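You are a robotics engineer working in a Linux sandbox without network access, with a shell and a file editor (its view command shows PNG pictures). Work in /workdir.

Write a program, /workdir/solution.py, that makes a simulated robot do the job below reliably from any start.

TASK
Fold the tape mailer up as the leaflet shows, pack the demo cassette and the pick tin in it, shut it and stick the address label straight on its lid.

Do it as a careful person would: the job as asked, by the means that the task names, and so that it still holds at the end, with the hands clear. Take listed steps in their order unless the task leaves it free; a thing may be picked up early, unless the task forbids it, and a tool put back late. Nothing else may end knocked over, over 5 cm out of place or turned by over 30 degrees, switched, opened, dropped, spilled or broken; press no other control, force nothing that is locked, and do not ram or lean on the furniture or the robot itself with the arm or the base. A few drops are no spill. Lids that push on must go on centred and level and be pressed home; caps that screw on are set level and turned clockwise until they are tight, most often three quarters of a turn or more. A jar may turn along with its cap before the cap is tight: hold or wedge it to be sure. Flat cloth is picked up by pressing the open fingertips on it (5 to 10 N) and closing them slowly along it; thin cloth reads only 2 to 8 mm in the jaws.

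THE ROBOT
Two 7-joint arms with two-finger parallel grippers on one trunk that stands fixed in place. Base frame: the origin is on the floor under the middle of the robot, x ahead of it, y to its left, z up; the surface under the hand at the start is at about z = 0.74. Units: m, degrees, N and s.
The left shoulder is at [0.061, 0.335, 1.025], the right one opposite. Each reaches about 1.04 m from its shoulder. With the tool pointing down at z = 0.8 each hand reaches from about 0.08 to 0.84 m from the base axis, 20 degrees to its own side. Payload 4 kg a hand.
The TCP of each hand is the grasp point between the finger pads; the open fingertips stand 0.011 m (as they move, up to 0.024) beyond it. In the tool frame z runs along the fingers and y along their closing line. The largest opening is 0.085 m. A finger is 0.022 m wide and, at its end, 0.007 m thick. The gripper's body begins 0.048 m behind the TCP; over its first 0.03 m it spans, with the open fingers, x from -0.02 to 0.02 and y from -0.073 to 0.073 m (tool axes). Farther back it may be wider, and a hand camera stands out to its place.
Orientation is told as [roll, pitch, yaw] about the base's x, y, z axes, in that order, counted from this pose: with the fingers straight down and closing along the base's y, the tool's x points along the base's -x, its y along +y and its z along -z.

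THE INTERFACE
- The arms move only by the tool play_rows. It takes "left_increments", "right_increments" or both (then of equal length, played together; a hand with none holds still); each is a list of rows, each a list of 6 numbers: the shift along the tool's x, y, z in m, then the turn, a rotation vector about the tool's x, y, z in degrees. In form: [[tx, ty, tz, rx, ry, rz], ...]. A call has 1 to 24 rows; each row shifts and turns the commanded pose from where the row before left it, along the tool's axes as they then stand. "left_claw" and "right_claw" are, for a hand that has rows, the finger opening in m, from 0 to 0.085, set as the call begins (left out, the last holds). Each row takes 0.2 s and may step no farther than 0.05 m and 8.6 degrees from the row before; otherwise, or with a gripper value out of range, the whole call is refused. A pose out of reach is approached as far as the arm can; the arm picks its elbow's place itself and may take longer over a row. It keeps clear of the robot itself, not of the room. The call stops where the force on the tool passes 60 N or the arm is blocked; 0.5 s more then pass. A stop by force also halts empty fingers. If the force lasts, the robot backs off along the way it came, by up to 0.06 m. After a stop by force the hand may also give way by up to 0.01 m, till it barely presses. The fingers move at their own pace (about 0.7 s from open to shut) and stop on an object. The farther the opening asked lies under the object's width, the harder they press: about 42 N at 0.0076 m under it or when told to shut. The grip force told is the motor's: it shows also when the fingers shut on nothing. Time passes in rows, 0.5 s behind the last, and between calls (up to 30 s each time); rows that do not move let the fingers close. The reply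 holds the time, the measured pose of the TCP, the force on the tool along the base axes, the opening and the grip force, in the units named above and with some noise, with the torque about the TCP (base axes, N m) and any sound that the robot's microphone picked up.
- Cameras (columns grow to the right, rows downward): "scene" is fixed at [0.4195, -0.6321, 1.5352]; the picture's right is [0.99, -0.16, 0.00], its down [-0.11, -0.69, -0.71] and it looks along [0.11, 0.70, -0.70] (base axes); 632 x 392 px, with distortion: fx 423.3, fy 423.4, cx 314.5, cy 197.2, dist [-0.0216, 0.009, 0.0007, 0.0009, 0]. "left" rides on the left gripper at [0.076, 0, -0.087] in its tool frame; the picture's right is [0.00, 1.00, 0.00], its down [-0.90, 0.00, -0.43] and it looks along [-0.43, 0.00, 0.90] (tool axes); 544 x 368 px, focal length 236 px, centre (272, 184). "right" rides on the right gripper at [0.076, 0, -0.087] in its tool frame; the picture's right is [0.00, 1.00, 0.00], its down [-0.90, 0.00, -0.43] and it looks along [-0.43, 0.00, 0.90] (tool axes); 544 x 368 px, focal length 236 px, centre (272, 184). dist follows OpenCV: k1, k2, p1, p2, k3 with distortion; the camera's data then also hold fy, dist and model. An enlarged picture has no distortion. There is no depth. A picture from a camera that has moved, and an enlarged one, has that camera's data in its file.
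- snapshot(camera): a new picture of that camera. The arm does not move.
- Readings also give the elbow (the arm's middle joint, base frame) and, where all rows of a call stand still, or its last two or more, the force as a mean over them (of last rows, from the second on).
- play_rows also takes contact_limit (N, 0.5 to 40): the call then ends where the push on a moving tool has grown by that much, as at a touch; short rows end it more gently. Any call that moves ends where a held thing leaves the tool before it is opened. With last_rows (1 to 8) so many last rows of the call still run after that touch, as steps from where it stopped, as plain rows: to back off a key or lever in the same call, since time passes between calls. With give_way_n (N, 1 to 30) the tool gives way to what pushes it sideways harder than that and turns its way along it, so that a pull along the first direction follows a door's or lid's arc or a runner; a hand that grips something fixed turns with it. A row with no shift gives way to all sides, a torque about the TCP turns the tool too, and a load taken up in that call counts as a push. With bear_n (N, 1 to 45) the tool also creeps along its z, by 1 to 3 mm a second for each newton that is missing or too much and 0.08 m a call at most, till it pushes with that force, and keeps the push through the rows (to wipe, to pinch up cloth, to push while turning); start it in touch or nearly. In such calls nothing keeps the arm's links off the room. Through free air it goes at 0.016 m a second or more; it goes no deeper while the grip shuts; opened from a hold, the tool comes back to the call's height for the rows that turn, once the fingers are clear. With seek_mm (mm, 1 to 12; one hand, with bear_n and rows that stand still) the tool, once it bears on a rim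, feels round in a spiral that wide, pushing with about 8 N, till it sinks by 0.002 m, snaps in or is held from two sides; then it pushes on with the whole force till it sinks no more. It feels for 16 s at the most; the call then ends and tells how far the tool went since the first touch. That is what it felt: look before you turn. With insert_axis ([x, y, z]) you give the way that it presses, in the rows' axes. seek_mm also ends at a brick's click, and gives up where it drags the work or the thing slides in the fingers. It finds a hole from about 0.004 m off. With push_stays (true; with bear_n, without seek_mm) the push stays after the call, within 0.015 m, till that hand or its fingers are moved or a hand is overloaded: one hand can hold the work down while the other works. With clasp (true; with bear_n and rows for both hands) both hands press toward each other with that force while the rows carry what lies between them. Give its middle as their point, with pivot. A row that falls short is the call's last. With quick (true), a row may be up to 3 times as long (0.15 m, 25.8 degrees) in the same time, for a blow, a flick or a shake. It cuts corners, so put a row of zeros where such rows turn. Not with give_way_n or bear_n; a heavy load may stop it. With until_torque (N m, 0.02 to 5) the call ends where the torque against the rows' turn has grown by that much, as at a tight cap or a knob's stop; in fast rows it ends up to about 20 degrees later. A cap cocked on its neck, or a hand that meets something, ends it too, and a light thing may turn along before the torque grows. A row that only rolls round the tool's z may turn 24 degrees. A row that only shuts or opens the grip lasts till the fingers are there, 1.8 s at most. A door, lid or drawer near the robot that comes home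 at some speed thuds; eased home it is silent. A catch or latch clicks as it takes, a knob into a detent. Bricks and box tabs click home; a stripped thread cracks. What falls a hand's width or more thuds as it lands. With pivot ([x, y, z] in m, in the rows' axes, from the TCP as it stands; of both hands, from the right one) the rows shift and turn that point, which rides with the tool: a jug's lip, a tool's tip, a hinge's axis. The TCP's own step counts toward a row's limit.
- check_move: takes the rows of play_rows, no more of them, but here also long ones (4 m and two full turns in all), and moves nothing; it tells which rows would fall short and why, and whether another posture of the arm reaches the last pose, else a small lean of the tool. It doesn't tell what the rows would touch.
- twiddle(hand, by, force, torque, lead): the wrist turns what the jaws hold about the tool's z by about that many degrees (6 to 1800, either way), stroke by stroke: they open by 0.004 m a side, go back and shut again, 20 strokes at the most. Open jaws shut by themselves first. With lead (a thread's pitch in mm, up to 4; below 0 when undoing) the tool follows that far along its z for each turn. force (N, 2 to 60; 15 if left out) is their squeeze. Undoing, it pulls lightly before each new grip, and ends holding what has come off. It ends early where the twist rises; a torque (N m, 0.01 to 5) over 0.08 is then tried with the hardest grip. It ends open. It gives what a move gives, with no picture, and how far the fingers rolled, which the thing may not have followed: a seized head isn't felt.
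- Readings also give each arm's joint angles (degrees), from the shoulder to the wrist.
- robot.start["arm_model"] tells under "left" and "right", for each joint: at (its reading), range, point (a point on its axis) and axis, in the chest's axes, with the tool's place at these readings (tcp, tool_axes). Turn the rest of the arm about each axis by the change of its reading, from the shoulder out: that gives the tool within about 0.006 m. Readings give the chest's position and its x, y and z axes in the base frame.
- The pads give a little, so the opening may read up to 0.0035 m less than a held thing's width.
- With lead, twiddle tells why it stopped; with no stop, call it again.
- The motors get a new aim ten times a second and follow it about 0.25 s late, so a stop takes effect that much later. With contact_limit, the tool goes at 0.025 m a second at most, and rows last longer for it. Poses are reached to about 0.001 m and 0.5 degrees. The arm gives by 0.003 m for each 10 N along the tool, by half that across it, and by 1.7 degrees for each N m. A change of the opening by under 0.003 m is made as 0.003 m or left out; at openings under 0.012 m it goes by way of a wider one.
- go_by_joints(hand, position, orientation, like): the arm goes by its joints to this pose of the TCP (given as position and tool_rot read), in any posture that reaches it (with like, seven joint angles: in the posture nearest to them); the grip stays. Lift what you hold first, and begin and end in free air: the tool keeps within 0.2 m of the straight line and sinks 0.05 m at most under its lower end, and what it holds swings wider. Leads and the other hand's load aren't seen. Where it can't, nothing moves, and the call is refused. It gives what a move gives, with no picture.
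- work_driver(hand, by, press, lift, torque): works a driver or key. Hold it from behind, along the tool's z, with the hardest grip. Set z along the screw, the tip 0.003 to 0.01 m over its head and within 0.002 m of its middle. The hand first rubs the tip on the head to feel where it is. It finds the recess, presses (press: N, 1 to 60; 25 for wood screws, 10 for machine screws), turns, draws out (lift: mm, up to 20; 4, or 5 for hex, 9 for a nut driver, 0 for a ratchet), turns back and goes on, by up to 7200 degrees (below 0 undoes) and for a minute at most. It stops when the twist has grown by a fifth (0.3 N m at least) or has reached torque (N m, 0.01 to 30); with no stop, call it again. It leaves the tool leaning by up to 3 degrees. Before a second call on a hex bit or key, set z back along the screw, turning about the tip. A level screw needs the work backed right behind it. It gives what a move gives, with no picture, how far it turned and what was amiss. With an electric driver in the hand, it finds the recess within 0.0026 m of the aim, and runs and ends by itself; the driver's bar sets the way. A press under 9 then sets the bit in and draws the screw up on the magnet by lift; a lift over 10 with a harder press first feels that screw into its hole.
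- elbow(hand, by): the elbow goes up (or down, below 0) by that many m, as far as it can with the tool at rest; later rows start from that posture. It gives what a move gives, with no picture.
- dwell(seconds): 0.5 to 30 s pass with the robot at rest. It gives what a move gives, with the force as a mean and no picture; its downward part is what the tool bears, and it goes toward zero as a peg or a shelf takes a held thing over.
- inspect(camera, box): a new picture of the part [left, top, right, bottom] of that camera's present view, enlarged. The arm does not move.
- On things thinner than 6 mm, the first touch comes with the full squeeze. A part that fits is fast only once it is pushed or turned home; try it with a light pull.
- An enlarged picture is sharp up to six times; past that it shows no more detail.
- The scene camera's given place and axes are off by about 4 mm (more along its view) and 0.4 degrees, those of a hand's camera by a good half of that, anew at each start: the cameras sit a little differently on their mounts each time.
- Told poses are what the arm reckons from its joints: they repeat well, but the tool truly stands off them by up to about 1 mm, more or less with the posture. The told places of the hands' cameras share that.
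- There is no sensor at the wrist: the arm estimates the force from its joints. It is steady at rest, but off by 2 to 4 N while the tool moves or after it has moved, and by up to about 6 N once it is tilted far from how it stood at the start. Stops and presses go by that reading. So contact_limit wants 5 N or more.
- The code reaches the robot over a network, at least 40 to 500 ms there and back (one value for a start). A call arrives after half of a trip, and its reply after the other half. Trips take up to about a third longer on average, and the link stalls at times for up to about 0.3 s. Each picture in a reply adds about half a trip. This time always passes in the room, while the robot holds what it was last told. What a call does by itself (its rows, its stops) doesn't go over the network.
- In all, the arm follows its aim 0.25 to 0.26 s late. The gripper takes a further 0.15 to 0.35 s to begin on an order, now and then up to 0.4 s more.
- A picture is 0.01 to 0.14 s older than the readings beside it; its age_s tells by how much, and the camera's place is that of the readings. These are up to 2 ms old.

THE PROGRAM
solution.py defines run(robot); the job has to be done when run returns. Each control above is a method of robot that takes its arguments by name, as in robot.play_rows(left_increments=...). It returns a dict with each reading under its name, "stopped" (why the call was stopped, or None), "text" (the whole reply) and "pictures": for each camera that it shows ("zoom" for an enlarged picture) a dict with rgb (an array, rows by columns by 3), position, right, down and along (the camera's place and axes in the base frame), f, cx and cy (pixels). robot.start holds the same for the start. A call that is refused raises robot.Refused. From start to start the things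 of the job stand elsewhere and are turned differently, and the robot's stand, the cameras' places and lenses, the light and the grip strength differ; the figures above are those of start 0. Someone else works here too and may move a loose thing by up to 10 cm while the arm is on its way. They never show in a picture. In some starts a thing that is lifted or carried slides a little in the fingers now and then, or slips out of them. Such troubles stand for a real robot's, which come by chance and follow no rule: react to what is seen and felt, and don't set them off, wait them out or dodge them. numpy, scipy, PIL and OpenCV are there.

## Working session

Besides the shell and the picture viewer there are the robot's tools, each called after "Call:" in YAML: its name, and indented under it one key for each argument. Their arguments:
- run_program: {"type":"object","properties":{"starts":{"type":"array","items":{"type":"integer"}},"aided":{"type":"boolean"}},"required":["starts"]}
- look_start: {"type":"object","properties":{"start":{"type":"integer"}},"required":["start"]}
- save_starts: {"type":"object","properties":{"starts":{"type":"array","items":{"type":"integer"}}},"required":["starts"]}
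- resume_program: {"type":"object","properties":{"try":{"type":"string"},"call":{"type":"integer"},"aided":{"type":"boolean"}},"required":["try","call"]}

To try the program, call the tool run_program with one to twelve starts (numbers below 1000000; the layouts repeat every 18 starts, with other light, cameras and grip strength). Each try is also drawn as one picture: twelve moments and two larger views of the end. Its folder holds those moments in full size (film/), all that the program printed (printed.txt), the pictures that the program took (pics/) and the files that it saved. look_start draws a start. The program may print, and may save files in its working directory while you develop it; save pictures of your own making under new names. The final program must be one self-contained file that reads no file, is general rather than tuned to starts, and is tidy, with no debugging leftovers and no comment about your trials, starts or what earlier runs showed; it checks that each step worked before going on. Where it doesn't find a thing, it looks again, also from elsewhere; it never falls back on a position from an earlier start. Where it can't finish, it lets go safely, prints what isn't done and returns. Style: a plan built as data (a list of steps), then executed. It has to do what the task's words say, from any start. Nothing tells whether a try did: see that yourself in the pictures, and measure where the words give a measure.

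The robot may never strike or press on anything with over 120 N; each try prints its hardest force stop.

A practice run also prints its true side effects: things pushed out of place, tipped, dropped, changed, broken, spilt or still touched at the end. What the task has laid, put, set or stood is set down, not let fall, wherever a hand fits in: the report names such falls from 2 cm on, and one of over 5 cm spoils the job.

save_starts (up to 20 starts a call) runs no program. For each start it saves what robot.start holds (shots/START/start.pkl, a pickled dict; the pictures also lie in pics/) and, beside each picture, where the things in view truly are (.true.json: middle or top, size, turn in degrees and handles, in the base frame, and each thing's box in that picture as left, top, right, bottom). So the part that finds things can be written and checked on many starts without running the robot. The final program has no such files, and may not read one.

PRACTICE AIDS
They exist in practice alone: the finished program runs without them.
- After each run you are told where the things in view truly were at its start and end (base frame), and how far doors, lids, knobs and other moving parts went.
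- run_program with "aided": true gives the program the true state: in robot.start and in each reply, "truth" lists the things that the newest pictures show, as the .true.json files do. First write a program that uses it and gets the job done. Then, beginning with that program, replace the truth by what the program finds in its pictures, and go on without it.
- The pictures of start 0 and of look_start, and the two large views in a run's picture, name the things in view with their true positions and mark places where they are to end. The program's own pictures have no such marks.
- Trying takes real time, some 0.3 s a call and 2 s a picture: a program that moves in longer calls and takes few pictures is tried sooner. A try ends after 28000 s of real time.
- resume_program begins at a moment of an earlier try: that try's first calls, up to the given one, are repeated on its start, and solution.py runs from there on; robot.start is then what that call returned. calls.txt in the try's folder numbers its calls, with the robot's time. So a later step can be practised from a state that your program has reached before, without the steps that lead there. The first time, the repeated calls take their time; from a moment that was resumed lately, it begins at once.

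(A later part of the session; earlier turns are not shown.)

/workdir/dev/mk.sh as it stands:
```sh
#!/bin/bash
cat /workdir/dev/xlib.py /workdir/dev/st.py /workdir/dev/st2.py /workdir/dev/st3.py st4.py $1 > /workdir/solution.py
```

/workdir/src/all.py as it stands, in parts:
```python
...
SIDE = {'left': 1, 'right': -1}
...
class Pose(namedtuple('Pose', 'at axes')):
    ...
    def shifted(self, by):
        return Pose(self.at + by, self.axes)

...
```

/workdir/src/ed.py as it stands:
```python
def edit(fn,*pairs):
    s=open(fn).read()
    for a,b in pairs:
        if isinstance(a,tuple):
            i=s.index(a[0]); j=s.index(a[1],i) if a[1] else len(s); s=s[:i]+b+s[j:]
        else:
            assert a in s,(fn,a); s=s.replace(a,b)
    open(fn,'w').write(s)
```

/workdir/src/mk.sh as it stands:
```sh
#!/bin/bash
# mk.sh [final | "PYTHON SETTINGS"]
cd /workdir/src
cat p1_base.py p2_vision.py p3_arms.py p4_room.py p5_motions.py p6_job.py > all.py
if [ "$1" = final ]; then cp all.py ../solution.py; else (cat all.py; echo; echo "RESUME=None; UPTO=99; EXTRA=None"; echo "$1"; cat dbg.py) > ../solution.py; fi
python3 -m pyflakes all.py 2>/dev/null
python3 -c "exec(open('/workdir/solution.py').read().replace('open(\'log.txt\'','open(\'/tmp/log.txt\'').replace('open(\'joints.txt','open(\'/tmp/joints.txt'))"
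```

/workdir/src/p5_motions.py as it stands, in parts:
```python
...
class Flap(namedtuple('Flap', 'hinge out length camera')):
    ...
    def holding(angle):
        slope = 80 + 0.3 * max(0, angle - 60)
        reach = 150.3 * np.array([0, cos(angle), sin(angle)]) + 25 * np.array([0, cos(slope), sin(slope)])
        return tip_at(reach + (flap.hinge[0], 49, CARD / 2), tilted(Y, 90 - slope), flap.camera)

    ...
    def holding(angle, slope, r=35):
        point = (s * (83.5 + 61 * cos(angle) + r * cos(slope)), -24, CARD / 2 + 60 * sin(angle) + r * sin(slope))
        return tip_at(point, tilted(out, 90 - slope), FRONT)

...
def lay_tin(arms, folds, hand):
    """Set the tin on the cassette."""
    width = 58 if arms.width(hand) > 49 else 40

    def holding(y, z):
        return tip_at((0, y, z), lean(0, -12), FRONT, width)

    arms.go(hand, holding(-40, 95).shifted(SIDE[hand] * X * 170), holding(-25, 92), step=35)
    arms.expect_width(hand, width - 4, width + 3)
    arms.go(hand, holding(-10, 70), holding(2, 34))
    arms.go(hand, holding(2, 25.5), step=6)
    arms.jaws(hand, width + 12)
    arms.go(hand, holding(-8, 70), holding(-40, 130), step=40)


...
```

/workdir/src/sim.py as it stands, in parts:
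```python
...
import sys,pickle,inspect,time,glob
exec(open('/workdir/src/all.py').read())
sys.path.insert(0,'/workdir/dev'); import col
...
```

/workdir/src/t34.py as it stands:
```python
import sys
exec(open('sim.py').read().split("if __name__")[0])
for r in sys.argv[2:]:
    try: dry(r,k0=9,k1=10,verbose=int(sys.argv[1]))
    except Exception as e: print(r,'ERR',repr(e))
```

```bash
cd /workdir/src; R=$(ls -d ../runs/097_start* ../runs/102_start* | xargs -n1 basename); timeout 500 python3 t34.py 2 $R 2>&1 | grep -v "lay_cassette:.*f:\|views_from" | cut -c1-170 | awk '!/^      / || /lay_tin|lay_cassette|attempt/' | head -150
```

```text
== 097_start100 edge 453.0
9 pack the cassette
  9 >(544 168 90) c0.04 
10 pack the pick tin
 10 c0.05 
  calls 35 t 71
== 097_start103 edge 399.0
9 pack the cassette
  9 >(496 24 90) c0.08 
10 pack the pick tin
 10 c0.62 
  calls 35 t 67
== 097_start63 edge 303.0
9 pack the cassette
  9 c0.04 
10 pack the pick tin
 10 c0.96 far=0@attempt:1662
  calls 29 t 57
== 097_start64 edge 453.0
9 pack the cassette
  9 >(544 168 90) c0.04 
10 pack the pick tin
 10 c0.06 
  calls 35 t 71
== 097_start69 edge 351.0
9 pack the cassette
  9 c0.02 
10 pack the pick tin
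 10 c0.02 
  calls 29 t 51
== 097_start71 edge 399.0
9 pack the cassette
  9 >(508 36 98) c0.04 
10 pack the pick tin
 10 c0.02 
  calls 35 t 70
== 097_start72 edge 297.0
9 pack the cassette
  9 c0.02 
10 pack the pick tin
 10 c0.02 
  calls 29 t 53
== 097_start77 edge 303.0
9 pack the cassette
  9 c0.03 
10 pack the pick tin
 10 c0.61 
  calls 30 t 58
== 097_start78 edge 399.0
9 pack the cassette
  9 >(496 48 98) c0.05 
10 pack the pick tin
 10 c0.06 
  calls 35 t 70
== 097_start80 edge 453.0
9 pack the cassette
  9 >(544 144 90) c0.09 
10 pack the pick tin
 10 c0.66 
  calls 35 t 73
== 097_start84 edge 249.0
9 pack the cassette
  9 >(460 -12 90) c0.06 
10 pack the pick tin
 10 c0.73 
  calls 35 t 67
== 097_start85 edge 399.0
9 pack the cassette
  9 >(496 24 90) c0.09 
10 pack the pick tin
 10 c0.63 
  calls 35 t 67
== 102_start115 edge 303.0
9 pack the cassette
  9 >(460 96 90) c0.02 
10 pack the pick tin
 10 c0.09 
  calls 35 t 71
== 102_start123 edge 351.0
9 pack the cassette
  9 c0.03 
10 pack the pick tin
 10 c0.03 
  calls 29 t 51
== 102_start129 edge 303.0
9 pack the cassette
  9 c0.05 
10 pack the pick tin
 10 c0.70 
  calls 29 t 52
== 102_start131 edge 303.0
9 pack the cassette
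  9 c0.03 
10 pack the pick tin
 10 >(508 48 98) c1.40 
  calls 36 t 72
== 102_start134 edge 453.0
9 pack the cassette
  9 >(544 144 90) c0.09 
10 pack the pick tin
 10 c0.66 
  calls 35 t 73
== 102_start138 edge 249.0
9 pack the cassette
  9 >(460 -12 90) c0.05 
10 pack the pick tin
 10 c0.73 
  calls 35 t 67
== 102_start139 edge 399.0
9 pack the cassette
  9 >(496 24 90) c0.09 
10 pack the pick tin
 10 c0.63 
  calls 35 t 67
== 102_start154 edge 453.0
9 pack the cassette
  9 >(544 168 90) c0.04 
10 pack the pick tin
 10 c0.04 
  calls 35 t 71
== 102_start162 edge 303.0
9 pack the cassette
  9 c0.02 
10 pack the pick tin
 10 c0.02 
  calls 29 t 53
== 102_start180 edge 303.0
9 pack the cassette
  9 c0.02 
10 pack the pick tin
 10 c0.02 
  calls 29 t 53
== 102_start182 edge 303.0
9 pack the cassette
  9 c0.02 
10 pack the pick tin
 10 c0.02 
  calls 29 t 59
== 102_start188 edge 447.0
9 pack the cassette
  9 >(532 120 90) c0.09 
10 pack the pick tin
 10 c0.57 
  calls 35 t 73
```

```bash
cd /workdir/src; cat > /tmp/e.py <<'E'
from ed import edit
edit('p5_motions.py',("holding(-40, 95).shifted(SIDE[hand] * X * 170), holding(-25, 92)","holding(-45, 118).shifted(SIDE[hand] * X * 170), holding(-30, 98)"))
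E
PYTHONPATH=. python3 /tmp/e.py; ./mk.sh final
R=$(ls -d ../runs/097_start* ../runs/102_start* | xargs -n1 basename)
sed 's#/workdir/src/all.py#/workdir/dev/all_106.py#' sim.py > /tmp/sim_old.py; sed "s#open('sim.py')#open('/tmp/sim_old.py')#" t34.py > /tmp/t34_old.py
(timeout 550 python3 /tmp/t34_old.py 0 $R 2>&1 | grep -v calls | paste - - - > /tmp/old.txt) & timeout 550 python3 t34.py 0 $R 2>&1 | grep -v calls | paste - - - > /tmp/new.txt; wait; paste -d'|' <(cut -c4-120 /tmp/old.txt | tr '\t' ' ') <(cut -f2- /tmp/new.txt | tr '\t' ' ')
```

```text
097_start100 edge 453.0   9 >(544 168 90) c0.04   10 c0.02 |  9 >(544 168 90) c0.04   10 c0.03 
097_start103 edge 399.0   9 >(496 24 90) c0.08   10 c0.05 |  9 >(496 24 90) c0.08   10 c0.20 
097_start63 edge 303.0   9 c0.04   10 c0.29 far=1@attempt:1651|  9 c0.04   10 c0.44 far=0@attempt:1662
097_start64 edge 453.0   9 >(544 168 90) c0.04   10 c0.02 |  9 >(544 168 90) c0.04   10 c0.03 
097_start69 edge 351.0   9 c0.02   10 c0.02 |  9 c0.02   10 c0.02 
097_start71 edge 399.0   9 >(508 36 98) c0.04   10 c0.02 |  9 >(508 36 98) c0.04   10 c0.02 
097_start72 edge 297.0   9 c0.02   10 c0.02 |  9 c0.02   10 c0.02 
097_start77 edge 303.0   9 c0.03   10 c0.03 |  9 c0.03   10 c0.10 
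097_start78 edge 399.0   9 >(496 48 98) c0.05   10 c0.04 |  9 >(496 48 98) c0.05   10 c0.05 
097_start80 edge 453.0   9 >(544 144 90) c0.13   10 c0.23 |  9 >(544 144 90) c0.09   10 c0.24 
097_start84 edge 249.0   9 >(460 -12 90) c0.06   10 c0.04 |  9 >(460 -12 90) c0.06   10 c0.20 
097_start85 edge 399.0   9 >(496 24 90) c0.09   10 c0.05 |  9 >(496 24 90) c0.09   10 c0.18 
102_start115 edge 303.0   9 c0.05   10 c0.05 |  9 >(460 96 90) c0.02   10 c0.04 
102_start123 edge 351.0   9 c0.03   10 c0.02 |  9 c0.03   10 c0.02 
102_start129 edge 303.0   9 c0.05   10 c0.01 |  9 c0.05   10 c0.34 
102_start131 edge 303.0   9 c0.03   10 >(508 48 98) c0.03 |  9 c0.03   10 >(508 48 98) c0.35 
102_start134 edge 453.0   9 >(544 144 90) c0.13   10 c0.23 |  9 >(544 144 90) c0.09   10 c0.24 
102_start138 edge 249.0   9 >(460 -12 90) c0.05   10 c0.04 |  9 >(460 -12 90) c0.05   10 c0.19 
102_start139 edge 399.0   9 >(496 24 90) c0.09   10 c0.05 |  9 >(496 24 90) c0.09   10 c0.19 
102_start154 edge 453.0   9 >(544 168 90) c0.04   10 c0.02 |  9 >(544 168 90) c0.04   10 c0.03 
102_start162 edge 303.0   9 c0.02   10 c0.02 |  9 c0.02   10 c0.02 
102_start180 edge 303.0   9 c0.02   10 c0.02 |  9 c0.02   10 c0.02 
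102_start182 edge 303.0   9 c0.01   10 c0.01 |  9 c0.02   10 c0.01 
102_start188 edge 447.0   9 >(532 120 90) c0.14   10 c0.23 |  9 >(532 120 90) c0.09   10 c0.22 
```

```bash
cd /workdir/src; cat > /tmp/e.py <<'E'
from ed import edit
edit('p5_motions.py',("holding(-45, 118).shifted(SIDE[hand] * X * 170), holding(-30, 98)","holding(-45, 130).shifted(SIDE[hand] * X * 170), holding(-30, 98)"))
E
PYTHONPATH=. python3 /tmp/e.py; ./mk.sh final
R=$(ls -d ../runs/097_start* ../runs/102_start* | xargs -n1 basename)
timeout 550 python3 t34.py 0 $R 2>&1 | grep -v calls | paste - - - > /tmp/new.txt; paste -d'|' <(cut -c4-120 /tmp/old.txt | tr '\t' ' ') <(cut -f2- /tmp/new.txt | tr '\t' ' ') | awk -F'|' '{print $1 " |" $2}' | cut -c1-150; grep -n "arms.go(\|arms.frame" p6_job.py | cut -c1-170
```

```text
097_start100 edge 453.0   9 >(544 168 90) c0.04   10 c0.02  |  9 >(544 168 90) c0.04   10 c0.03 
097_start103 edge 399.0   9 >(496 24 90) c0.08   10 c0.05  |  9 >(496 24 90) c0.08   10 c0.12 
097_start63 edge 303.0   9 c0.04   10 c0.29 far=1@attempt:1651 |  9 c0.04   10 c0.40 far=0@attempt:1662
097_start64 edge 453.0   9 >(544 168 90) c0.04   10 c0.02  |  9 >(544 168 90) c0.04   10 c0.03 
097_start69 edge 351.0   9 c0.02   10 c0.02  |  9 c0.02   10 c0.02 
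097_start71 edge 399.0   9 >(508 36 98) c0.04   10 c0.02  |  9 >(508 36 98) c0.04   10 c0.02 
097_start72 edge 297.0   9 c0.02   10 c0.02  |  9 c0.02   10 c0.02 
097_start77 edge 303.0   9 c0.03   10 c0.03  |  9 c0.03   10 c0.07 
097_start78 edge 399.0   9 >(496 48 98) c0.05   10 c0.04  |  9 >(496 48 98) c0.05   10 c0.05 
097_start80 edge 453.0   9 >(544 144 90) c0.13   10 c0.23  |  9 >(544 144 90) c0.09   10 c0.16 
097_start84 edge 249.0   9 >(460 -12 90) c0.06   10 c0.04  |  9 >(460 -12 90) c0.06   10 c0.12 
097_start85 edge 399.0   9 >(496 24 90) c0.09   10 c0.05  |  9 >(496 24 90) c0.09   10 c0.11 
102_start115 edge 303.0   9 c0.05   10 c0.05  |  9 c0.05   10 c0.13 
102_start123 edge 351.0   9 c0.03   10 c0.02  |  9 c0.03   10 c0.02 
102_start129 edge 303.0   9 c0.05   10 c0.01  |  9 c0.05   10 c0.17 
102_start131 edge 303.0   9 c0.03   10 >(508 48 98) c0.03  |  9 c0.03   10 >(508 48 98) c0.35 
102_start134 edge 453.0   9 >(544 144 90) c0.13   10 c0.23  |  9 >(544 144 90) c0.09   10 c0.16 
102_start138 edge 249.0   9 >(460 -12 90) c0.05   10 c0.04  |  9 >(460 -12 90) c0.05   10 c0.11 
102_start139 edge 399.0   9 >(496 24 90) c0.09   10 c0.05  |  9 >(496 24 90) c0.09   10 c0.12 
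102_start154 edge 453.0   9 >(544 168 90) c0.04   10 c0.02  |  9 >(544 168 90) c0.04   10 c0.03 
102_start162 edge 303.0   9 c0.02   10 c0.02  |  9 c0.02   10 c0.02 
102_start180 edge 303.0   9 c0.02   10 c0.02  |  9 c0.02   10 c0.02 
102_start182 edge 303.0   9 c0.01   10 c0.01  |  9 c0.02   10 c0.01 
102_start188 edge 447.0   9 >(532 120 90) c0.14   10 c0.23  |  9 >(532 120 90) c0.09   10 c0.15 
26:        self.arms.frame = frame
29:        self.arms.frame = self.mailer
41:        self.arms.frame = self.mailer
103:        self.arms.frame = self.mailer
167:            arms.frame = BASE
168:            arms.go(idle, tip_at((430, aside, self.room.table + 240), Z, X), step=45)
169:            arms.frame = self.mailer
173:            arms.frame = BASE
174:            arms.go(grip.hand, *[frame.pose(grip.way_in[-1].shifted(Z * 0.6)) for frame in path[1:]], step=22)
176:            arms.go(grip.hand, *[grip.way_in[-1]] * 3, *grip.way_in[-2::-1], gap=grip.gap, step=40)
294:            arms.frame = BASE
296:            arms.go(self.hand, high, *[grasp.shifted(Z * 45)] * 2, gap=opening, step=40)
298:                arms.go(self.hand, grasp, step=15)
305:            arms.go(self.hand, grasp.shifted(Z * 45), high)
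308:        arms.go(self.hand, *[grasp.shifted(Z * rise) for rise in (8, 20, 50, 80)])
314:                arms.go(self.hand, arms.here(self.hand).shifted(Z * (high.at[2] - arms.aim[self.hand].at[2])))
315:                arms.frame = BASE
316:                arms.go(self.hand, high, grasp.shifted(Z * 20))
317:                arms.go(self.hand, grasp, step=8)
361:            feeder = job.arms.frame = job.locate(LABEL, self.hand)
371:        job.arms.frame = job.mailer
372:        job.arms.go(self.hand, held, gap=0)
374:        job.arms.go(OTHER[self.hand], lookout(OTHER[self.hand]))
```

```bash
cd /workdir; cp solution.py dev/all_107.py
```

```text
(no output)
```

Call:
run_program:
  starts: [200,212,213,214,215,216,217,218,219,220,221,222]
  aided: false

```text
start 200: the program ran to its end; ended at 723 s after 460 calls; force stops 0; side effects: none; picture: runs/107_start200/film.png
truly, at the start (base frame, m): tape mailer middle [0.472, 0.202, 0.742], turned -119.0 degrees; demo cassette middle [0.554, 0.484, 0.786], turned -57.0 degrees; tape mailer inside top [0.475, 0.2, 0.743], turned -119.0 degrees; pick tin middle [0.496, 0.445, 0.76], turned -57.0 degrees; address label middle [0.497, -0.214, 0.816], turned -98.0 degrees; order board middle [0.529, 0.467, 0.752], turned -57.0 degrees; tape mailer right inner wall middle [0.388, 0.052, 0.742], turned to -0.0 degrees (shut 90.0, open 0.0); tape mailer right wall top middle [0.403, 0.078, 0.742], turned to -0.0 degrees (shut 90.0, open 0.0); tape mailer right outer wall middle [0.418, 0.105, 0.742], turned to -0.0 degrees (shut 90.0, open 0.0); tape mailer right back ear middle [0.488, 0.077, 0.742], turned to -0.0 degrees (shut 90.0, open 0.0); tape mailer right front ear middle [0.357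, 0.15, 0.742], turned to 0.0 degrees (shut 90.0, open 0.0); tape mailer left front ear middle [0.455, 0.327, 0.742], turned to -0.0 degrees (shut 90.0, open 0.0); tape mailer left inner wall middle [0.555, 0.352, 0.741], turned to -0.0 degrees (shut 90.0, open 0.0); tape mailer left wall top middle [0.54, 0.326, 0.742], turned to -0.0 degrees (shut 90.0, open 0.0); tape mailer right lid wing middle [0.559, 0.048, 0.742], turned to 0.0 degrees (shut 90.0, open 0.0); tape mailer left outer wall middle [0.525, 0.299, 0.742], turned to 0.0 degrees (shut 90.0, open 0.0)
truly, at the end (base frame, m): address label middle [0.453, 0.124, 0.796], turned -74.0 degrees; tape mailer right wall top middle [0.434, 0.182, 0.796], turned to 92.6 degrees (shut 90.0, open 0.0); tape mailer left wall top middle [0.479, 0.028, 0.796], turned to 92.2 degrees (shut 90.0, open 0.0); tape mailer right lid wing middle [0.435, 0.174, 0.774], turned to 88.9 degrees (shut 90.0, open 0.0); tape mailer right outer wall middle [0.433, 0.185, 0.769], turned to 89.5 degrees (shut 90.0, open 0.0); tape mailer left lid wing middle [0.476, 0.035, 0.774], turned to 88.9 degrees (shut 90.0, open 0.0); tape mailer left outer wall middle [0.48, 0.025, 0.769], turned to 89.5 degrees (shut 90.0, open 0.0); tape mailer right inner wall middle [0.435, 0.178, 0.77], turned to 86.7 degrees (shut 90.0, open 0.0); tape mailer left inner wall middle [0.478, 0.031, 0.77], turned to 87.0 degrees (shut 90.0, open 0.0); tape mailer lid middle [0.456, 0.105, 0.794], turned to 91.5 degrees (shut 90.0, open 0.0); tape mailer back wall middle [0.41, 0.091, 0.769], turned to 91.3 degrees (shut 90.0, open 0.0); tape mailer tuck flap middle [0.501, 0.118, 0.768], turned to 88.0 degrees (shut 90.0, open 0.0); tape mailer front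 wall middle [0.504, 0.119, 0.769], turned to 89.2 degrees (shut 90.0, open 0.0); label feeder middle [0.552, -0.222, 0.777], turned -98.0 degrees; order board middle [0.531, 0.467, 0.751], turned -56.0 degrees
truly, parts that move: tape mailer right inner wall turns from 90 (shut) to 0 (open) degrees: -0 at the start, -0 to 129 on the way, 86.7 at the end; tape mailer right wall top turns from 90 (shut) to 0 (open) degrees: -0 at the start, -0 to 94.9 on the way, 92.6 at the end; tape mailer right outer wall turns from 90 (shut) to 0 (open) degrees: -0 at the start, -0.2 to 90.5 on the way, 89.5 at the end; tape mailer right back ear turns from 90 (shut) to 0 (open) degrees: -0 at the start, -26.9 to 151.7 on the way, 89.4 at the end; tape mailer right front ear turns from 90 (shut) to 0 (open) degrees: 0 at the start, -27.9 to 149.7 on the way, 89.4 at the end; tape mailer left front ear turns from 90 (shut) to 0 (open) degrees: -0 at the start, -27.9 to 159 on the way, 89.4 at the end; tape mailer left inner wall turns from 90 (shut) to 0 (open) degrees: -0 at the start, -0 to 138.9 on the way, 87 at the end; tape mailer left wall top turns from 90 (shut) to 0 (open) degrees: -0 at the start, -0.2 to 93.6 on the way, 92.2 at the end
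The mailer is folded, packed, shut and labelled.

start 212: the program ran to its end; ended at 599 s after 344 calls; force stops 0; side effects: none; picture: runs/107_start212/film.png
truly, at the start (base frame, m): tape mailer middle [0.546, -0.026, 0.741], turned -103.0 degrees; demo cassette middle [0.598, 0.282, 0.786], turned -115.0 degrees; tape mailer inside top [0.549, -0.027, 0.743], turned -103.0 degrees; pick tin middle [0.535, 0.311, 0.76], turned -115.0 degrees; address label middle [0.517, -0.324, 0.816], turned -104.0 degrees; order board middle [0.571, 0.294, 0.751], turned -115.0 degrees; tape mailer left inner wall middle [0.584, 0.141, 0.741], turned to -0.0 degrees (shut 90.0, open 0.0); tape mailer left front ear middle [0.495, 0.089, 0.741], turned to -0.0 degrees (shut 90.0, open 0.0); tape mailer left wall top middle [0.578, 0.112, 0.741], turned to -0.0 degrees (shut 90.0, open 0.0); tape mailer right outer wall middle [0.521, -0.134, 0.741], turned to -0.0 degrees (shut 90.0, open 0.0); tape mailer right wall top middle [0.514, -0.164, 0.741], turned to -0.0 degrees (shut 90.0, open 0.0); tape mailer left outer wall middle [0.571, 0.082, 0.741], turned to -0.0 degrees (shut 90.0, open 0.0); tape mailer right inner wall middle [0.507, -0.193, 0.741], turned to -0.0 degrees (shut 90.0, open 0.0); tape mailer right back ear middle [0.596, -0.141, 0.741], turned to 0.0 degrees (shut 90.0, open 0.0); tape mailer right front ear middle [0.45, -0.108, 0.741], turned to -0.0 degrees (shut 90.0, open 0.0); tape mailer back wall middle [0.62, -0.043, 0.741], turned to -0.0 degrees (shut 90.0, open 0.0)
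truly, at the end (base frame, m): tape mailer middle [0.45, 0.035, 0.741], turned 90.0 degrees; demo cassette middle [0.598, 0.282, 0.786], turned -115.0 degrees; tape mailer inside top [0.446, 0.035, 0.743], turned 90.0 degrees; pick tin middle [0.535, 0.311, 0.76], turned -115.0 degrees; address label middle [0.517, -0.324, 0.816], turned -104.0 degrees; tape mailer left lid wing middle [0.398, -0.057, 0.844], turned to 0.1 degrees (shut 90.0, open 0.0); tape mailer tuck flap middle [0.404, 0.034, 0.914], turned to 19.3 degrees (shut 90.0, open 0.0); tape mailer lid middle [0.398, 0.034, 0.844], turned to -1.4 degrees (shut 90.0, open 0.0); tape mailer left wall top middle [0.45, -0.046, 0.797], turned to 79.8 degrees (shut 90.0, open 0.0); tape mailer left outer wall middle [0.45, -0.049, 0.769], turned to 89.6 degrees (shut 90.0, open 0.0); tape mailer left inner wall middle [0.45, -0.042, 0.771], turned to 99.4 degrees (shut 90.0, open 0.0); tape mailer back wall middle [0.401, 0.034, 0.769], turned to 89.2 degrees (shut 90.0, open 0.0); order board middle [0.571, 0.294, 0.751], turned -115.0 degrees; tape mailer right lid wing middle [0.399, 0.126, 0.844], turned to 1.2 degrees (shut 90.0, open 0.0); tape mailer front wall middle [0.499, 0.035, 0.769], turned to 89.3 degrees (shut 90.0, open 0.0); tape mailer right wall top middle [0.45, 0.115, 0.796], turned to 92.4 degrees (shut 90.0, open 0.0)
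truly, parts that move: tape mailer left inner wall turns from 90 (shut) to 0 (open) degrees: -0 at the start, -0 to 137.5 on the way, 99.4 at the end; tape mailer left front ear turns from 90 (shut) to 0 (open) degrees: -0 at the start, -27.9 to 158.9 on the way, 89.4 at the end; tape mailer left wall top turns from 90 (shut) to 0 (open) degrees: -0 at the start, -0 to 81.3 on the way, 79.8 at the end; tape mailer right outer wall turns from 90 (shut) to 0 (open) degrees: -0 at the start, -0.2 to 90.5 on the way, 89.5 at the end; tape mailer right wall top turns from 90 (shut) to 0 (open) degrees: -0 at the start, -0.1 to 95 on the way, 92.4 at the end; tape mailer left outer wall turns from 90 (shut) to 0 (open) degrees: -0 at the start, -1 to 90.5 on the way, 89.6 at the end; tape mailer right inner wall turns from 90 (shut) to 0 (open) degrees: -0 at the start, -0 to 133.4 on the way, 86.9 at the end; tape mailer right back ear turns from 90 (shut) to 0 (open) degrees: 0 at the start, -23.1 to 151.7 on the way, 89.4 at the end
pack the cassette: out of reach, approached as far as the arm can: row 1 (row 1: joint 6, 7 at its end (1 is at the shoulder); short by 0.033 m and 8.0 degrees)
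Gave up (out of reach, approached as far as the arm can: row 1 (row 1: joint 6, 7 at its end (1 is at the shoulder); short by 0.031 m and 1.0 degrees)). Not done: pack the cassette; pack the pick tin; turn the left wing in; turn the right wing in; bend the tuck flap; shut the lid; stick the label on

start 213: the program ran to its end; ended at 803 s after 451 calls; force stops 0; side effects: none; picture: runs/107_start213/film.png
truly, at the start (base frame, m): tape mailer middle [0.524, 0.007, 0.741], turned -16.0 degrees; demo cassette middle [0.5, 0.369, 0.786], turned 5.0 degrees; tape mailer inside top [0.525, 0.011, 0.743], turned -16.0 degrees; pick tin middle [0.505, 0.299, 0.76], turned 5.0 degrees; address label middle [0.479, -0.347, 0.816], turned -90.0 degrees; tape mailer front wall middle [0.503, -0.066, 0.741], turned to 0.0 degrees (shut 90.0, open 0.0); tape mailer right front ear middle [0.6, -0.093, 0.741], turned to -0.0 degrees (shut 90.0, open 0.0); order board middle [0.502, 0.339, 0.751], turned 5.0 degrees; tape mailer left lid wing middle [0.478, 0.179, 0.741], turned to 0.0 degrees (shut 90.0, open 0.0); tape mailer left front ear middle [0.406, -0.037, 0.741], turned to -0.0 degrees (shut 90.0, open 0.0); label feeder middle [0.534, -0.347, 0.777], turned -90.0 degrees; tape mailer right outer wall middle [0.631, -0.024, 0.741], turned to -0.0 degrees (shut 90.0, open 0.0); tape mailer right wall top middle [0.66, -0.032, 0.741], turned to -0.0 degrees (shut 90.0, open 0.0); tape mailer tuck flap middle [0.586, 0.221, 0.741], turned to -0.0 degrees (shut 90.0, open 0.0); tape mailer right inner wall middle [0.689, -0.041, 0.741], turned to -0.0 degrees (shut 90.0, open 0.0); tape mailer lid middle [0.566, 0.153, 0.741], turned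 to -0.0 degrees (shut 90.0, open 0.0)
truly, at the end (base frame, m): address label middle [0.518, 0.005, 0.796], turned -81.0 degrees; tape mailer right wall top middle [0.509, 0.065, 0.796], turned to 92.7 degrees (shut 90.0, open 0.0); tape mailer left wall top middle [0.536, -0.093, 0.796], turned to 91.8 degrees (shut 90.0, open 0.0); tape mailer right lid wing middle [0.509, 0.057, 0.774], turned to 88.9 degrees (shut 90.0, open 0.0); tape mailer right outer wall middle [0.508, 0.068, 0.769], turned to 89.5 degrees (shut 90.0, open 0.0); tape mailer left lid wing middle [0.534, -0.086, 0.774], turned to 88.9 degrees (shut 90.0, open 0.0); tape mailer left outer wall middle [0.537, -0.096, 0.769], turned to 89.5 degrees (shut 90.0, open 0.0); tape mailer right inner wall middle [0.509, 0.061, 0.769], turned to 86.6 degrees (shut 90.0, open 0.0); tape mailer left inner wall middle [0.535, -0.089, 0.77], turned to 87.5 degrees (shut 90.0, open 0.0); tape mailer lid middle [0.522, -0.014, 0.794], turned to 91.5 degrees (shut 90.0, open 0.0); label feeder middle [0.534, -0.347, 0.777], turned -90.0 degrees; tape mailer back wall middle [0.475, -0.022, 0.769], turned to 91.3 degrees (shut 90.0, open 0.0); tape mailer tuck flap middle [0.568, -0.006, 0.768], turned to 88.0 degrees (shut 90.0, open 0.0); tape mailer front wall middle [0.571, -0.006, 0.769], turned to 89.2 degrees (shut 90.0, open 0.0); order board middle [0.502, 0.339, 0.751], turned 5.0 degrees; mailer leaflet middle [0.942, -0.03, 0.873], turned -93.0 degrees
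truly, parts that move: tape mailer front wall turns from 90 (shut) to 0 (open) degrees: 0 at the start, 0 to 145.8 on the way, 89.2 at the end; tape mailer right front ear turns from 90 (shut) to 0 (open) degrees: -0 at the start, -26.3 to 150.7 on the way, 89.4 at the end; tape mailer left lid wing turns from 90 (shut) to 0 (open) degrees: 0 at the start, 0 to 149.4 on the way, 88.9 at the end; tape mailer left front ear turns from 90 (shut) to 0 (open) degrees: -0 at the start, -26.3 to 160.7 on the way, 89.4 at the end; tape mailer right outer wall turns from 90 (shut) to 0 (open) degrees: -0 at the start, -0.2 to 90.5 on the way, 89.5 at the end; tape mailer right wall top turns from 90 (shut) to 0 (open) degrees: -0 at the start, -0 to 94.8 on the way, 92.7 at the end; tape mailer tuck flap turns from 90 (shut) to 0 (open) degrees: -0 at the start, -0 to 115.6 on the way, 88 at the end; tape mailer right inner wall turns from 90 (shut) to 0 (open) degrees: -0 at the start, -0 to 135.6 on the way, 86.6 at the end
The mailer is folded, packed, shut and labelled.

start 214: the program ran to its end; ended at 885 s after 451 calls; force stops 0; side effects: none; picture: runs/107_start214/film.png
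truly, at the start (base frame, m): tape mailer middle [0.485, 0.114, 0.741], turned -74.0 degrees; demo cassette middle [0.481, 0.403, 0.786], turned -78.0 degrees; tape mailer inside top [0.488, 0.115, 0.743], turned -74.0 degrees; pick tin middle [0.413, 0.388, 0.76], turned -78.0 degrees; address label middle [0.495, -0.24, 0.816], turned -123.0 degrees; tape mailer right front ear middle [0.439, -0.003, 0.741], turned to -0.0 degrees (shut 90.0, open 0.0); tape mailer right inner wall middle [0.531, -0.051, 0.741], turned to -0.0 degrees (shut 90.0, open 0.0); tape mailer right wall top middle [0.523, -0.022, 0.741], turned to -0.0 degrees (shut 90.0, open 0.0); tape mailer right outer wall middle [0.514, 0.007, 0.741], turned to -0.0 degrees (shut 90.0, open 0.0); order board middle [0.452, 0.396, 0.751], turned -78.0 degrees; tape mailer left inner wall middle [0.438, 0.28, 0.741], turned to -0.0 degrees (shut 90.0, open 0.0); tape mailer left wall top middle [0.446, 0.251, 0.741], turned to -0.0 degrees (shut 90.0, open 0.0); label feeder middle [0.541, -0.27, 0.777], turned -123.0 degrees; tape mailer right back ear middle [0.584, 0.037, 0.741], turned to 0.0 degrees (shut 90.0, open 0.0); tape mailer front wall middle [0.411, 0.094, 0.741], turned to 0.0 degrees (shut 90.0, open 0.0); tape mailer left outer wall middle [0.455, 0.221, 0.741], turned to -0.0 degrees (shut 90.0, open 0.0)
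truly, at the end (base frame, m): address label middle [0.503, 0.052, 0.796], turned -83.0 degrees; tape mailer left wall top middle [0.518, -0.046, 0.796], turned to 92.4 degrees (shut 90.0, open 0.0); tape mailer right wall top middle [0.496, 0.113, 0.796], turned to 93.0 degrees (shut 90.0, open 0.0); tape mailer left lid wing middle [0.516, -0.038, 0.774], turned to 88.9 degrees (shut 90.0, open 0.0); tape mailer left outer wall middle [0.519, -0.049, 0.769], turned to 89.5 degrees (shut 90.0, open 0.0); tape mailer right lid wing middle [0.496, 0.105, 0.774], turned to 88.9 degrees (shut 90.0, open 0.0); tape mailer right outer wall middle [0.495, 0.116, 0.769], turned to 89.5 degrees (shut 90.0, open 0.0); tape mailer left inner wall middle [0.518, -0.042, 0.77], turned to 86.8 degrees (shut 90.0, open 0.0); tape mailer right inner wall middle [0.496, 0.109, 0.769], turned to 86.3 degrees (shut 90.0, open 0.0); tape mailer lid middle [0.507, 0.034, 0.794], turned to 91.5 degrees (shut 90.0, open 0.0); label feeder middle [0.541, -0.27, 0.777], turned -123.0 degrees; tape mailer back wall middle [0.459, 0.027, 0.769], turned to 91.3 degrees (shut 90.0, open 0.0); tape mailer tuck flap middle [0.553, 0.04, 0.768], turned to 88.0 degrees (shut 90.0, open 0.0); tape mailer front wall middle [0.556, 0.041, 0.769], turned to 89.2 degrees (shut 90.0, open 0.0); order board middle [0.452, 0.396, 0.751], turned -78.0 degrees
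truly, parts that move: tape mailer right front ear turns from 90 (shut) to 0 (open) degrees: -0 at the start, -22.2 to 151.6 on the way, 89.4 at the end; tape mailer right inner wall turns from 90 (shut) to 0 (open) degrees: -0 at the start, -0.1 to 138.2 on the way, 86.3 at the end; tape mailer right wall top turns from 90 (shut) to 0 (open) degrees: -0 at the start, -2 to 95.2 on the way, 93 at the end; tape mailer right outer wall turns from 90 (shut) to 0 (open) degrees: -0 at the start, -0.1 to 90.6 on the way, 89.5 at the end; tape mailer left inner wall turns from 90 (shut) to 0 (open) degrees: -0 at the start, -0 to 137 on the way, 86.8 at the end; tape mailer left wall top turns from 90 (shut) to 0 (open) degrees: -0 at the start, -0 to 93.8 on the way, 92.4 at the end; tape mailer right back ear turns from 90 (shut) to 0 (open) degrees: 0 at the start, -26.5 to 154.6 on the way, 89.4 at the end; tape mailer front wall turns from 90 (shut) to 0 (open) degrees: 0 at the start, 0 to 144.3 on the way, 89.2 at the end
The mailer is folded, packed, shut and labelled.

start 215: the program ran to its end; ended at 723 s after 474 calls; force stops 0; side effects: none; picture: runs/107_start215/film.png
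truly, at the start (base frame, m): tape mailer middle [0.556, 0.011, 0.741], turned 23.0 degrees; demo cassette middle [0.615, 0.411, 0.786], turned -90.0 degrees; tape mailer inside top [0.555, 0.014, 0.743], turned 23.0 degrees; pick tin middle [0.545, 0.41, 0.76], turned -90.0 degrees; address label middle [0.57, -0.276, 0.816], turned -115.0 degrees; tape mailer left front ear middle [0.493, -0.098, 0.741], turned to -0.0 degrees (shut 90.0, open 0.0); label feeder middle [0.62, -0.299, 0.777], turned -115.0 degrees; tape mailer front wall middle [0.586, -0.059, 0.741], turned to 0.0 degrees (shut 90.0, open 0.0); tape mailer tuck flap middle [0.468, 0.215, 0.741], turned to -0.0 degrees (shut 90.0, open 0.0); tape mailer left outer wall middle [0.454, -0.033, 0.741], turned to -0.0 degrees (shut 90.0, open 0.0); tape mailer left wall top middle [0.426, -0.045, 0.741], turned to -0.0 degrees (shut 90.0, open 0.0); tape mailer left inner wall middle [0.398, -0.057, 0.741], turned to -0.0 degrees (shut 90.0, open 0.0); order board middle [0.585, 0.41, 0.751], turned -90.0 degrees; tape mailer lid middle [0.496, 0.15, 0.741], turned to -0.0 degrees (shut 90.0, open 0.0); tape mailer right lid wing middle [0.58, 0.186, 0.741], turned to 0.0 degrees (shut 90.0, open 0.0); tape mailer left lid wing middle [0.412, 0.114, 0.741], turned to 0.0 degrees (shut 90.0, open 0.0)
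truly, at the end (base frame, m): address label middle [0.502, 0.056, 0.796], turned -80.0 degrees; tape mailer right wall top middle [0.491, 0.116, 0.796], turned to 91.8 degrees (shut 90.0, open 0.0); tape mailer left wall top middle [0.521, -0.042, 0.796], turned to 92.4 degrees (shut 90.0, open 0.0); tape mailer right lid wing middle [0.491, 0.108, 0.774], turned to 88.9 degrees (shut 90.0, open 0.0); tape mailer right outer wall middle [0.49, 0.119, 0.769], turned to 89.5 degrees (shut 90.0, open 0.0); tape mailer left lid wing middle [0.519, -0.034, 0.774], turned to 88.9 degrees (shut 90.0, open 0.0); tape mailer left outer wall middle [0.522, -0.045, 0.769], turned to 89.5 degrees (shut 90.0, open 0.0); tape mailer right inner wall middle [0.491, 0.112, 0.77], turned to 87.5 degrees (shut 90.0, open 0.0); tape mailer left inner wall middle [0.521, -0.038, 0.77], turned to 86.9 degrees (shut 90.0, open 0.0); tape mailer lid middle [0.506, 0.037, 0.794], turned to 91.5 degrees (shut 90.0, open 0.0); tape mailer back wall middle [0.458, 0.028, 0.769], turned to 91.3 degrees (shut 90.0, open 0.0); tape mailer tuck flap middle [0.551, 0.046, 0.768], turned to 88.0 degrees (shut 90.0, open 0.0); tape mailer front wall middle [0.554, 0.046, 0.769], turned to 89.1 degrees (shut 90.0, open 0.0); label feeder middle [0.62, -0.299, 0.777], turned -115.0 degrees; order board middle [0.585, 0.41, 0.751], turned -90.0 degrees
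truly, parts that move: tape mailer left front ear turns from 90 (shut) to 0 (open) degrees: -0 at the start, -22.4 to 156.2 on the way, 89.4 at the end; tape mailer front wall turns from 90 (shut) to 0 (open) degrees: 0 at the start, 0 to 144.4 on the way, 89.1 at the end; tape mailer tuck flap turns from 90 (shut) to 0 (open) degrees: -0 at the start, -0 to 114.9 on the way, 88 at the end; tape mailer left outer wall turns from 90 (shut) to 0 (open) degrees: -0 at the start, -0.8 to 90.5 on the way, 89.5 at the end; tape mailer left wall top turns from 90 (shut) to 0 (open) degrees: -0 at the start, -0.9 to 94.5 on the way, 92.4 at the end; tape mailer left inner wall turns from 90 (shut) to 0 (open) degrees: -0 at the start, -0 to 138.8 on the way, 86.9 at the end; tape mailer lid turns from 90 (shut) to 0 (open) degrees: -0 at the start, -4.5 to 91.5 on the way, 91.5 at the end; tape mailer right lid wing turns from 90 (shut) to 0 (open) degrees: 0 at the start, 0 to 148.3 on the way, 88.9 at the end
roll the right side over its ears: the right jaws read 0.0 mm
The mailer is folded, packed, shut and labelled.

start 216: the program ran to its end; ended at 861 s after 444 calls; force stops 0; side effects: none; picture: runs/107_start216/film.png
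truly, at the start (base frame, m): tape mailer middle [0.487, 0.148, 0.741], turned -158.0 degrees; demo cassette middle [0.633, 0.389, 0.786], turned -42.0 degrees; tape mailer inside top [0.488, 0.145, 0.743], turned -158.0 degrees; pick tin middle [0.587, 0.337, 0.76], turned -42.0 degrees; address label middle [0.499, -0.251, 0.816], turned -122.0 degrees; tape mailer right lid wing middle [0.458, -0.027, 0.741], turned to 0.0 degrees (shut 90.0, open 0.0); tape mailer right back ear middle [0.421, 0.041, 0.741], turned to 0.0 degrees (shut 90.0, open 0.0); tape mailer lid middle [0.543, 0.008, 0.741], turned to -0.0 degrees (shut 90.0, open 0.0); tape mailer tuck flap middle [0.57, -0.058, 0.741], turned to -0.0 degrees (shut 90.0, open 0.0); tape mailer back wall middle [0.515, 0.077, 0.741], turned to -0.0 degrees (shut 90.0, open 0.0); tape mailer right outer wall middle [0.384, 0.107, 0.741], turned to -0.0 degrees (shut 90.0, open 0.0); tape mailer right wall top middle [0.355, 0.095, 0.741], turned to -0.0 degrees (shut 90.0, open 0.0); tape mailer right inner wall middle [0.327, 0.084, 0.741], turned to -0.0 degrees (shut 90.0, open 0.0); tape mailer left lid wing middle [0.629, 0.042, 0.741], turned to 0.0 degrees (shut 90.0, open 0.0); tape mailer front wall middle [0.458, 0.219, 0.741], turned to 0.0 degrees (shut 90.0, open 0.0); tape mailer left back ear middle [0.608, 0.117, 0.741], turned to 0.0 degrees (shut 90.0, open 0.0)
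truly, at the end (base frame, m): address label middle [0.505, 0.056, 0.796], turned -81.0 degrees; tape mailer left wall top middle [0.52, -0.042, 0.796], turned to 92.9 degrees (shut 90.0, open 0.0); tape mailer right wall top middle [0.496, 0.116, 0.796], turned to 91.9 degrees (shut 90.0, open 0.0); tape mailer left lid wing middle [0.518, -0.035, 0.774], turned to 88.9 degrees (shut 90.0, open 0.0); tape mailer left outer wall middle [0.521, -0.046, 0.769], turned to 89.5 degrees (shut 90.0, open 0.0); tape mailer right lid wing middle [0.496, 0.108, 0.774], turned to 88.9 degrees (shut 90.0, open 0.0); tape mailer right outer wall middle [0.495, 0.12, 0.769], turned to 89.5 degrees (shut 90.0, open 0.0); tape mailer left inner wall middle [0.52, -0.038, 0.769], turned to 86.4 degrees (shut 90.0, open 0.0); tape mailer right inner wall middle [0.496, 0.113, 0.77], turned to 87.3 degrees (shut 90.0, open 0.0); tape mailer lid middle [0.508, 0.037, 0.794], turned to 91.5 degrees (shut 90.0, open 0.0); label feeder middle [0.545, -0.28, 0.777], turned -122.0 degrees; tape mailer back wall middle [0.46, 0.03, 0.769], turned to 91.3 degrees (shut 90.0, open 0.0); tape mailer tuck flap middle [0.554, 0.044, 0.768], turned to 88.0 degrees (shut 90.0, open 0.0); tape mailer front wall middle [0.557, 0.045, 0.769], turned to 89.2 degrees (shut 90.0, open 0.0); order board middle [0.613, 0.367, 0.751], turned -42.0 degrees
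truly, parts that move: tape mailer right lid wing turns from 90 (shut) to 0 (open) degrees: 0 at the start, 0 to 148.6 on the way, 88.9 at the end; tape mailer right back ear turns from 90 (shut) to 0 (open) degrees: 0 at the start, -24.3 to 152.9 on the way, 89.4 at the end; tape mailer lid turns from 90 (shut) to 0 (open) degrees: -0 at the start, -4 to 91.5 on the way, 91.5 at the end; tape mailer tuck flap turns from 90 (shut) to 0 (open) degrees: -0 at the start, -0 to 114.5 on the way, 88 at the end; tape mailer back wall turns from 90 (shut) to 0 (open) degrees: -0 at the start, -0 to 146.9 on the way, 91.3 at the end; tape mailer right outer wall turns from 90 (shut) to 0 (open) degrees: -0 at the start, -0.2 to 90.4 on the way, 89.5 at the end; tape mailer right wall top turns from 90 (shut) to 0 (open) degrees: -0 at the start, -0 to 95 on the way, 91.9 at the end; tape mailer right inner wall turns from 90 (shut) to 0 (open) degrees: -0 at the start, -0 to 132 on the way, 87.3 at the end
The mailer is folded, packed, shut and labelled.

start 217: the program ran to its end; ended at 735 s after 486 calls; force stops 0; side effects: none; picture: runs/107_start217/film.png
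truly, at the start (base frame, m): tape mailer middle [0.566, -0.045, 0.741], turned 131.0 degrees; demo cassette middle [0.509, 0.263, 0.786], turned 40.0 degrees; tape mailer inside top [0.563, -0.048, 0.743], turned 131.0 degrees; pick tin middle [0.554, 0.209, 0.76], turned 40.0 degrees; address label middle [0.529, -0.319, 0.816], turned -116.0 degrees; order board middle [0.528, 0.24, 0.751], turned 40.0 degrees; tape mailer right front ear middle [0.556, 0.08, 0.741], turned to -0.0 degrees (shut 90.0, open 0.0); label feeder middle [0.579, -0.343, 0.777], turned -116.0 degrees; tape mailer left lid wing middle [0.513, -0.214, 0.741], turned to 0.0 degrees (shut 90.0, open 0.0); tape mailer right inner wall middle [0.453, 0.084, 0.741], turned to -0.0 degrees (shut 90.0, open 0.0); tape mailer lid middle [0.452, -0.145, 0.741], turned to -0.0 degrees (shut 90.0, open 0.0); tape mailer left back ear middle [0.576, -0.171, 0.741], turned to 0.0 degrees (shut 90.0, open 0.0); tape mailer tuck flap middle [0.399, -0.192, 0.741], turned to -0.0 degrees (shut 90.0, open 0.0); tape mailer right wall top middle [0.473, 0.062, 0.741], turned to -0.0 degrees (shut 90.0, open 0.0); red synthesizer lead middle [0.746, 0.465, 0.75]; tape mailer back wall middle [0.509, -0.096, 0.741], turned to -0.0 degrees (shut 90.0, open 0.0)
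truly, at the end (base frame, m): address label middle [0.479, -0.054, 0.796], turned -83.0 degrees; tape mailer left wall top middle [0.495, -0.152, 0.796], turned to 92.4 degrees (shut 90.0, open 0.0); tape mailer right wall top middle [0.471, 0.007, 0.796], turned to 93.0 degrees (shut 90.0, open 0.0); tape mailer left lid wing middle [0.493, -0.144, 0.774], turned to 88.9 degrees (shut 90.0, open 0.0); tape mailer right lid wing middle [0.471, -0.001, 0.774], turned to 88.9 degrees (shut 90.0, open 0.0); tape mailer left outer wall middle [0.496, -0.155, 0.769], turned to 89.5 degrees (shut 90.0, open 0.0); tape mailer right outer wall middle [0.471, 0.01, 0.769], turned to 89.5 degrees (shut 90.0, open 0.0); tape mailer left inner wall middle [0.495, -0.148, 0.77], turned to 86.8 degrees (shut 90.0, open 0.0); tape mailer right inner wall middle [0.472, 0.003, 0.769], turned to 86.2 degrees (shut 90.0, open 0.0); label feeder middle [0.579, -0.343, 0.777], turned -116.0 degrees; tape mailer lid middle [0.483, -0.073, 0.794], turned to 91.5 degrees (shut 90.0, open 0.0); tape mailer back wall middle [0.436, -0.08, 0.769], turned to 91.3 degrees (shut 90.0, open 0.0); tape mailer tuck flap middle [0.529, -0.066, 0.768], turned to 88.0 degrees (shut 90.0, open 0.0); tape mailer front wall middle [0.532, -0.065, 0.769], turned to 89.2 degrees (shut 90.0, open 0.0); order board middle [0.528, 0.239, 0.751], turned 39.0 degrees
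truly, parts that move: tape mailer right front ear turns from 90 (shut) to 0 (open) degrees: -0 at the start, -27.9 to 149.9 on the way, 89.4 at the end; tape mailer left lid wing turns from 90 (shut) to 0 (open) degrees: 0 at the start, 0 to 150.7 on the way, 88.9 at the end; tape mailer right inner wall turns from 90 (shut) to 0 (open) degrees: -0 at the start, -0 to 136.5 on the way, 86.2 at the end; tape mailer lid turns from 90 (shut) to 0 (open) degrees: -0 at the start, -3.9 to 91.5 on the way, 91.5 at the end; tape mailer left back ear turns from 90 (shut) to 0 (open) degrees: 0 at the start, -23.1 to 162.9 on the way, 89.4 at the end; tape mailer tuck flap turns from 90 (shut) to 0 (open) degrees: -0 at the start, -0 to 114.4 on the way, 88 at the end; tape mailer right wall top turns from 90 (shut) to 0 (open) degrees: -0 at the start, -0 to 94.5 on the way, 93 at the end; tape mailer back wall turns from 90 (shut) to 0 (open) degrees: -0 at the start, -0 to 146.5 on the way, 91.3 at the end
The mailer is folded, packed, shut and labelled.

start 218: the program ran to its end; ended at 696 s after 455 calls; force stops 0; side effects: none; picture: runs/107_start218/film.png
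truly, at the start (base frame, m): tape mailer middle [0.472, 0.202, 0.742], turned -119.0 degrees; demo cassette middle [0.554, 0.484, 0.786], turned -57.0 degrees; tape mailer inside top [0.475, 0.2, 0.743], turned -119.0 degrees; pick tin middle [0.496, 0.445, 0.76], turned -57.0 degrees; address label middle [0.497, -0.214, 0.816], turned -98.0 degrees; tape mailer right inner wall middle [0.388, 0.052, 0.742], turned to -0.0 degrees (shut 90.0, open 0.0); order board middle [0.529, 0.467, 0.752], turned -57.0 degrees; tape mailer right wall top middle [0.403, 0.078, 0.742], turned to -0.0 degrees (shut 90.0, open 0.0); tape mailer right outer wall middle [0.418, 0.105, 0.742], turned to -0.0 degrees (shut 90.0, open 0.0); tape mailer left front ear middle [0.455, 0.327, 0.742], turned to -0.0 degrees (shut 90.0, open 0.0); tape mailer right back ear middle [0.488, 0.077, 0.742], turned to -0.0 degrees (shut 90.0, open 0.0); tape mailer left inner wall middle [0.555, 0.352, 0.741], turned to -0.0 degrees (shut 90.0, open 0.0); tape mailer left wall top middle [0.54, 0.326, 0.742], turned to -0.0 degrees (shut 90.0, open 0.0); tape mailer right front ear middle [0.357, 0.15, 0.742], turned to 0.0 degrees (shut 90.0, open 0.0); tape mailer left outer wall middle [0.525, 0.299, 0.742], turned to 0.0 degrees (shut 90.0, open 0.0); tape mailer right lid wing middle [0.559, 0.048, 0.742], turned to 0.0 degrees (shut 90.0, open 0.0)
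truly, at the end (base frame, m): address label middle [0.454, 0.122, 0.796], turned -75.0 degrees; tape mailer right wall top middle [0.438, 0.183, 0.796], turned to 92.6 degrees (shut 90.0, open 0.0); tape mailer left wall top middle [0.482, 0.029, 0.796], turned to 91.3 degrees (shut 90.0, open 0.0); tape mailer right lid wing middle [0.439, 0.175, 0.774], turned to 88.9 degrees (shut 90.0, open 0.0); tape mailer right outer wall middle [0.437, 0.186, 0.769], turned to 89.5 degrees (shut 90.0, open 0.0); tape mailer left lid wing middle [0.478, 0.036, 0.774], turned to 88.9 degrees (shut 90.0, open 0.0); tape mailer left outer wall middle [0.483, 0.025, 0.769], turned to 89.5 degrees (shut 90.0, open 0.0); tape mailer right inner wall middle [0.439, 0.179, 0.77], turned to 86.6 degrees (shut 90.0, open 0.0); tape mailer left inner wall middle [0.481, 0.032, 0.77], turned to 87.9 degrees (shut 90.0, open 0.0); tape mailer lid middle [0.459, 0.106, 0.794], turned to 91.5 degrees (shut 90.0, open 0.0); tape mailer back wall middle [0.413, 0.092, 0.769], turned to 91.3 degrees (shut 90.0, open 0.0); tape mailer tuck flap middle [0.504, 0.118, 0.768], turned to 88.0 degrees (shut 90.0, open 0.0); tape mailer front wall middle [0.507, 0.119, 0.769], turned to 89.2 degrees (shut 90.0, open 0.0); label feeder middle [0.552, -0.222, 0.777], turned -98.0 degrees; order board middle [0.53, 0.467, 0.751], turned -56.0 degrees
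truly, parts that move: tape mailer right inner wall turns from 90 (shut) to 0 (open) degrees: -0 at the start, -0 to 137 on the way, 86.6 at the end; tape mailer right wall top turns from 90 (shut) to 0 (open) degrees: -0 at the start, -0.6 to 95.1 on the way, 92.6 at the end; tape mailer right outer wall turns from 90 (shut) to 0 (open) degrees: -0 at the start, -0.1 to 90.5 on the way, 89.5 at the end; tape mailer left front ear turns from 90 (shut) to 0 (open) degrees: -0 at the start, -26 to 159.6 on the way, 89.4 at the end; tape mailer right back ear turns from 90 (shut) to 0 (open) degrees: -0 at the start, -22.7 to 155.9 on the way, 89.4 at the end; tape mailer left inner wall turns from 90 (shut) to 0 (open) degrees: -0 at the start, -0.1 to 139.1 on the way, 87.9 at the end; tape mailer left wall top turns from 90 (shut) to 0 (open) degrees: -0 at the start, -0 to 95.1 on the way, 91.3 at the end; tape mailer right front ear turns from 90 (shut) to 0 (open) degrees: 0 at the start, -26 to 147.7 on the way, 89.4 at the end
The mailer is folded, packed, shut and labelled.

start 219: the program ran to its end; ended at 678 s after 459 calls; force stops 0; side effects: none; picture: runs/107_start219/film.png
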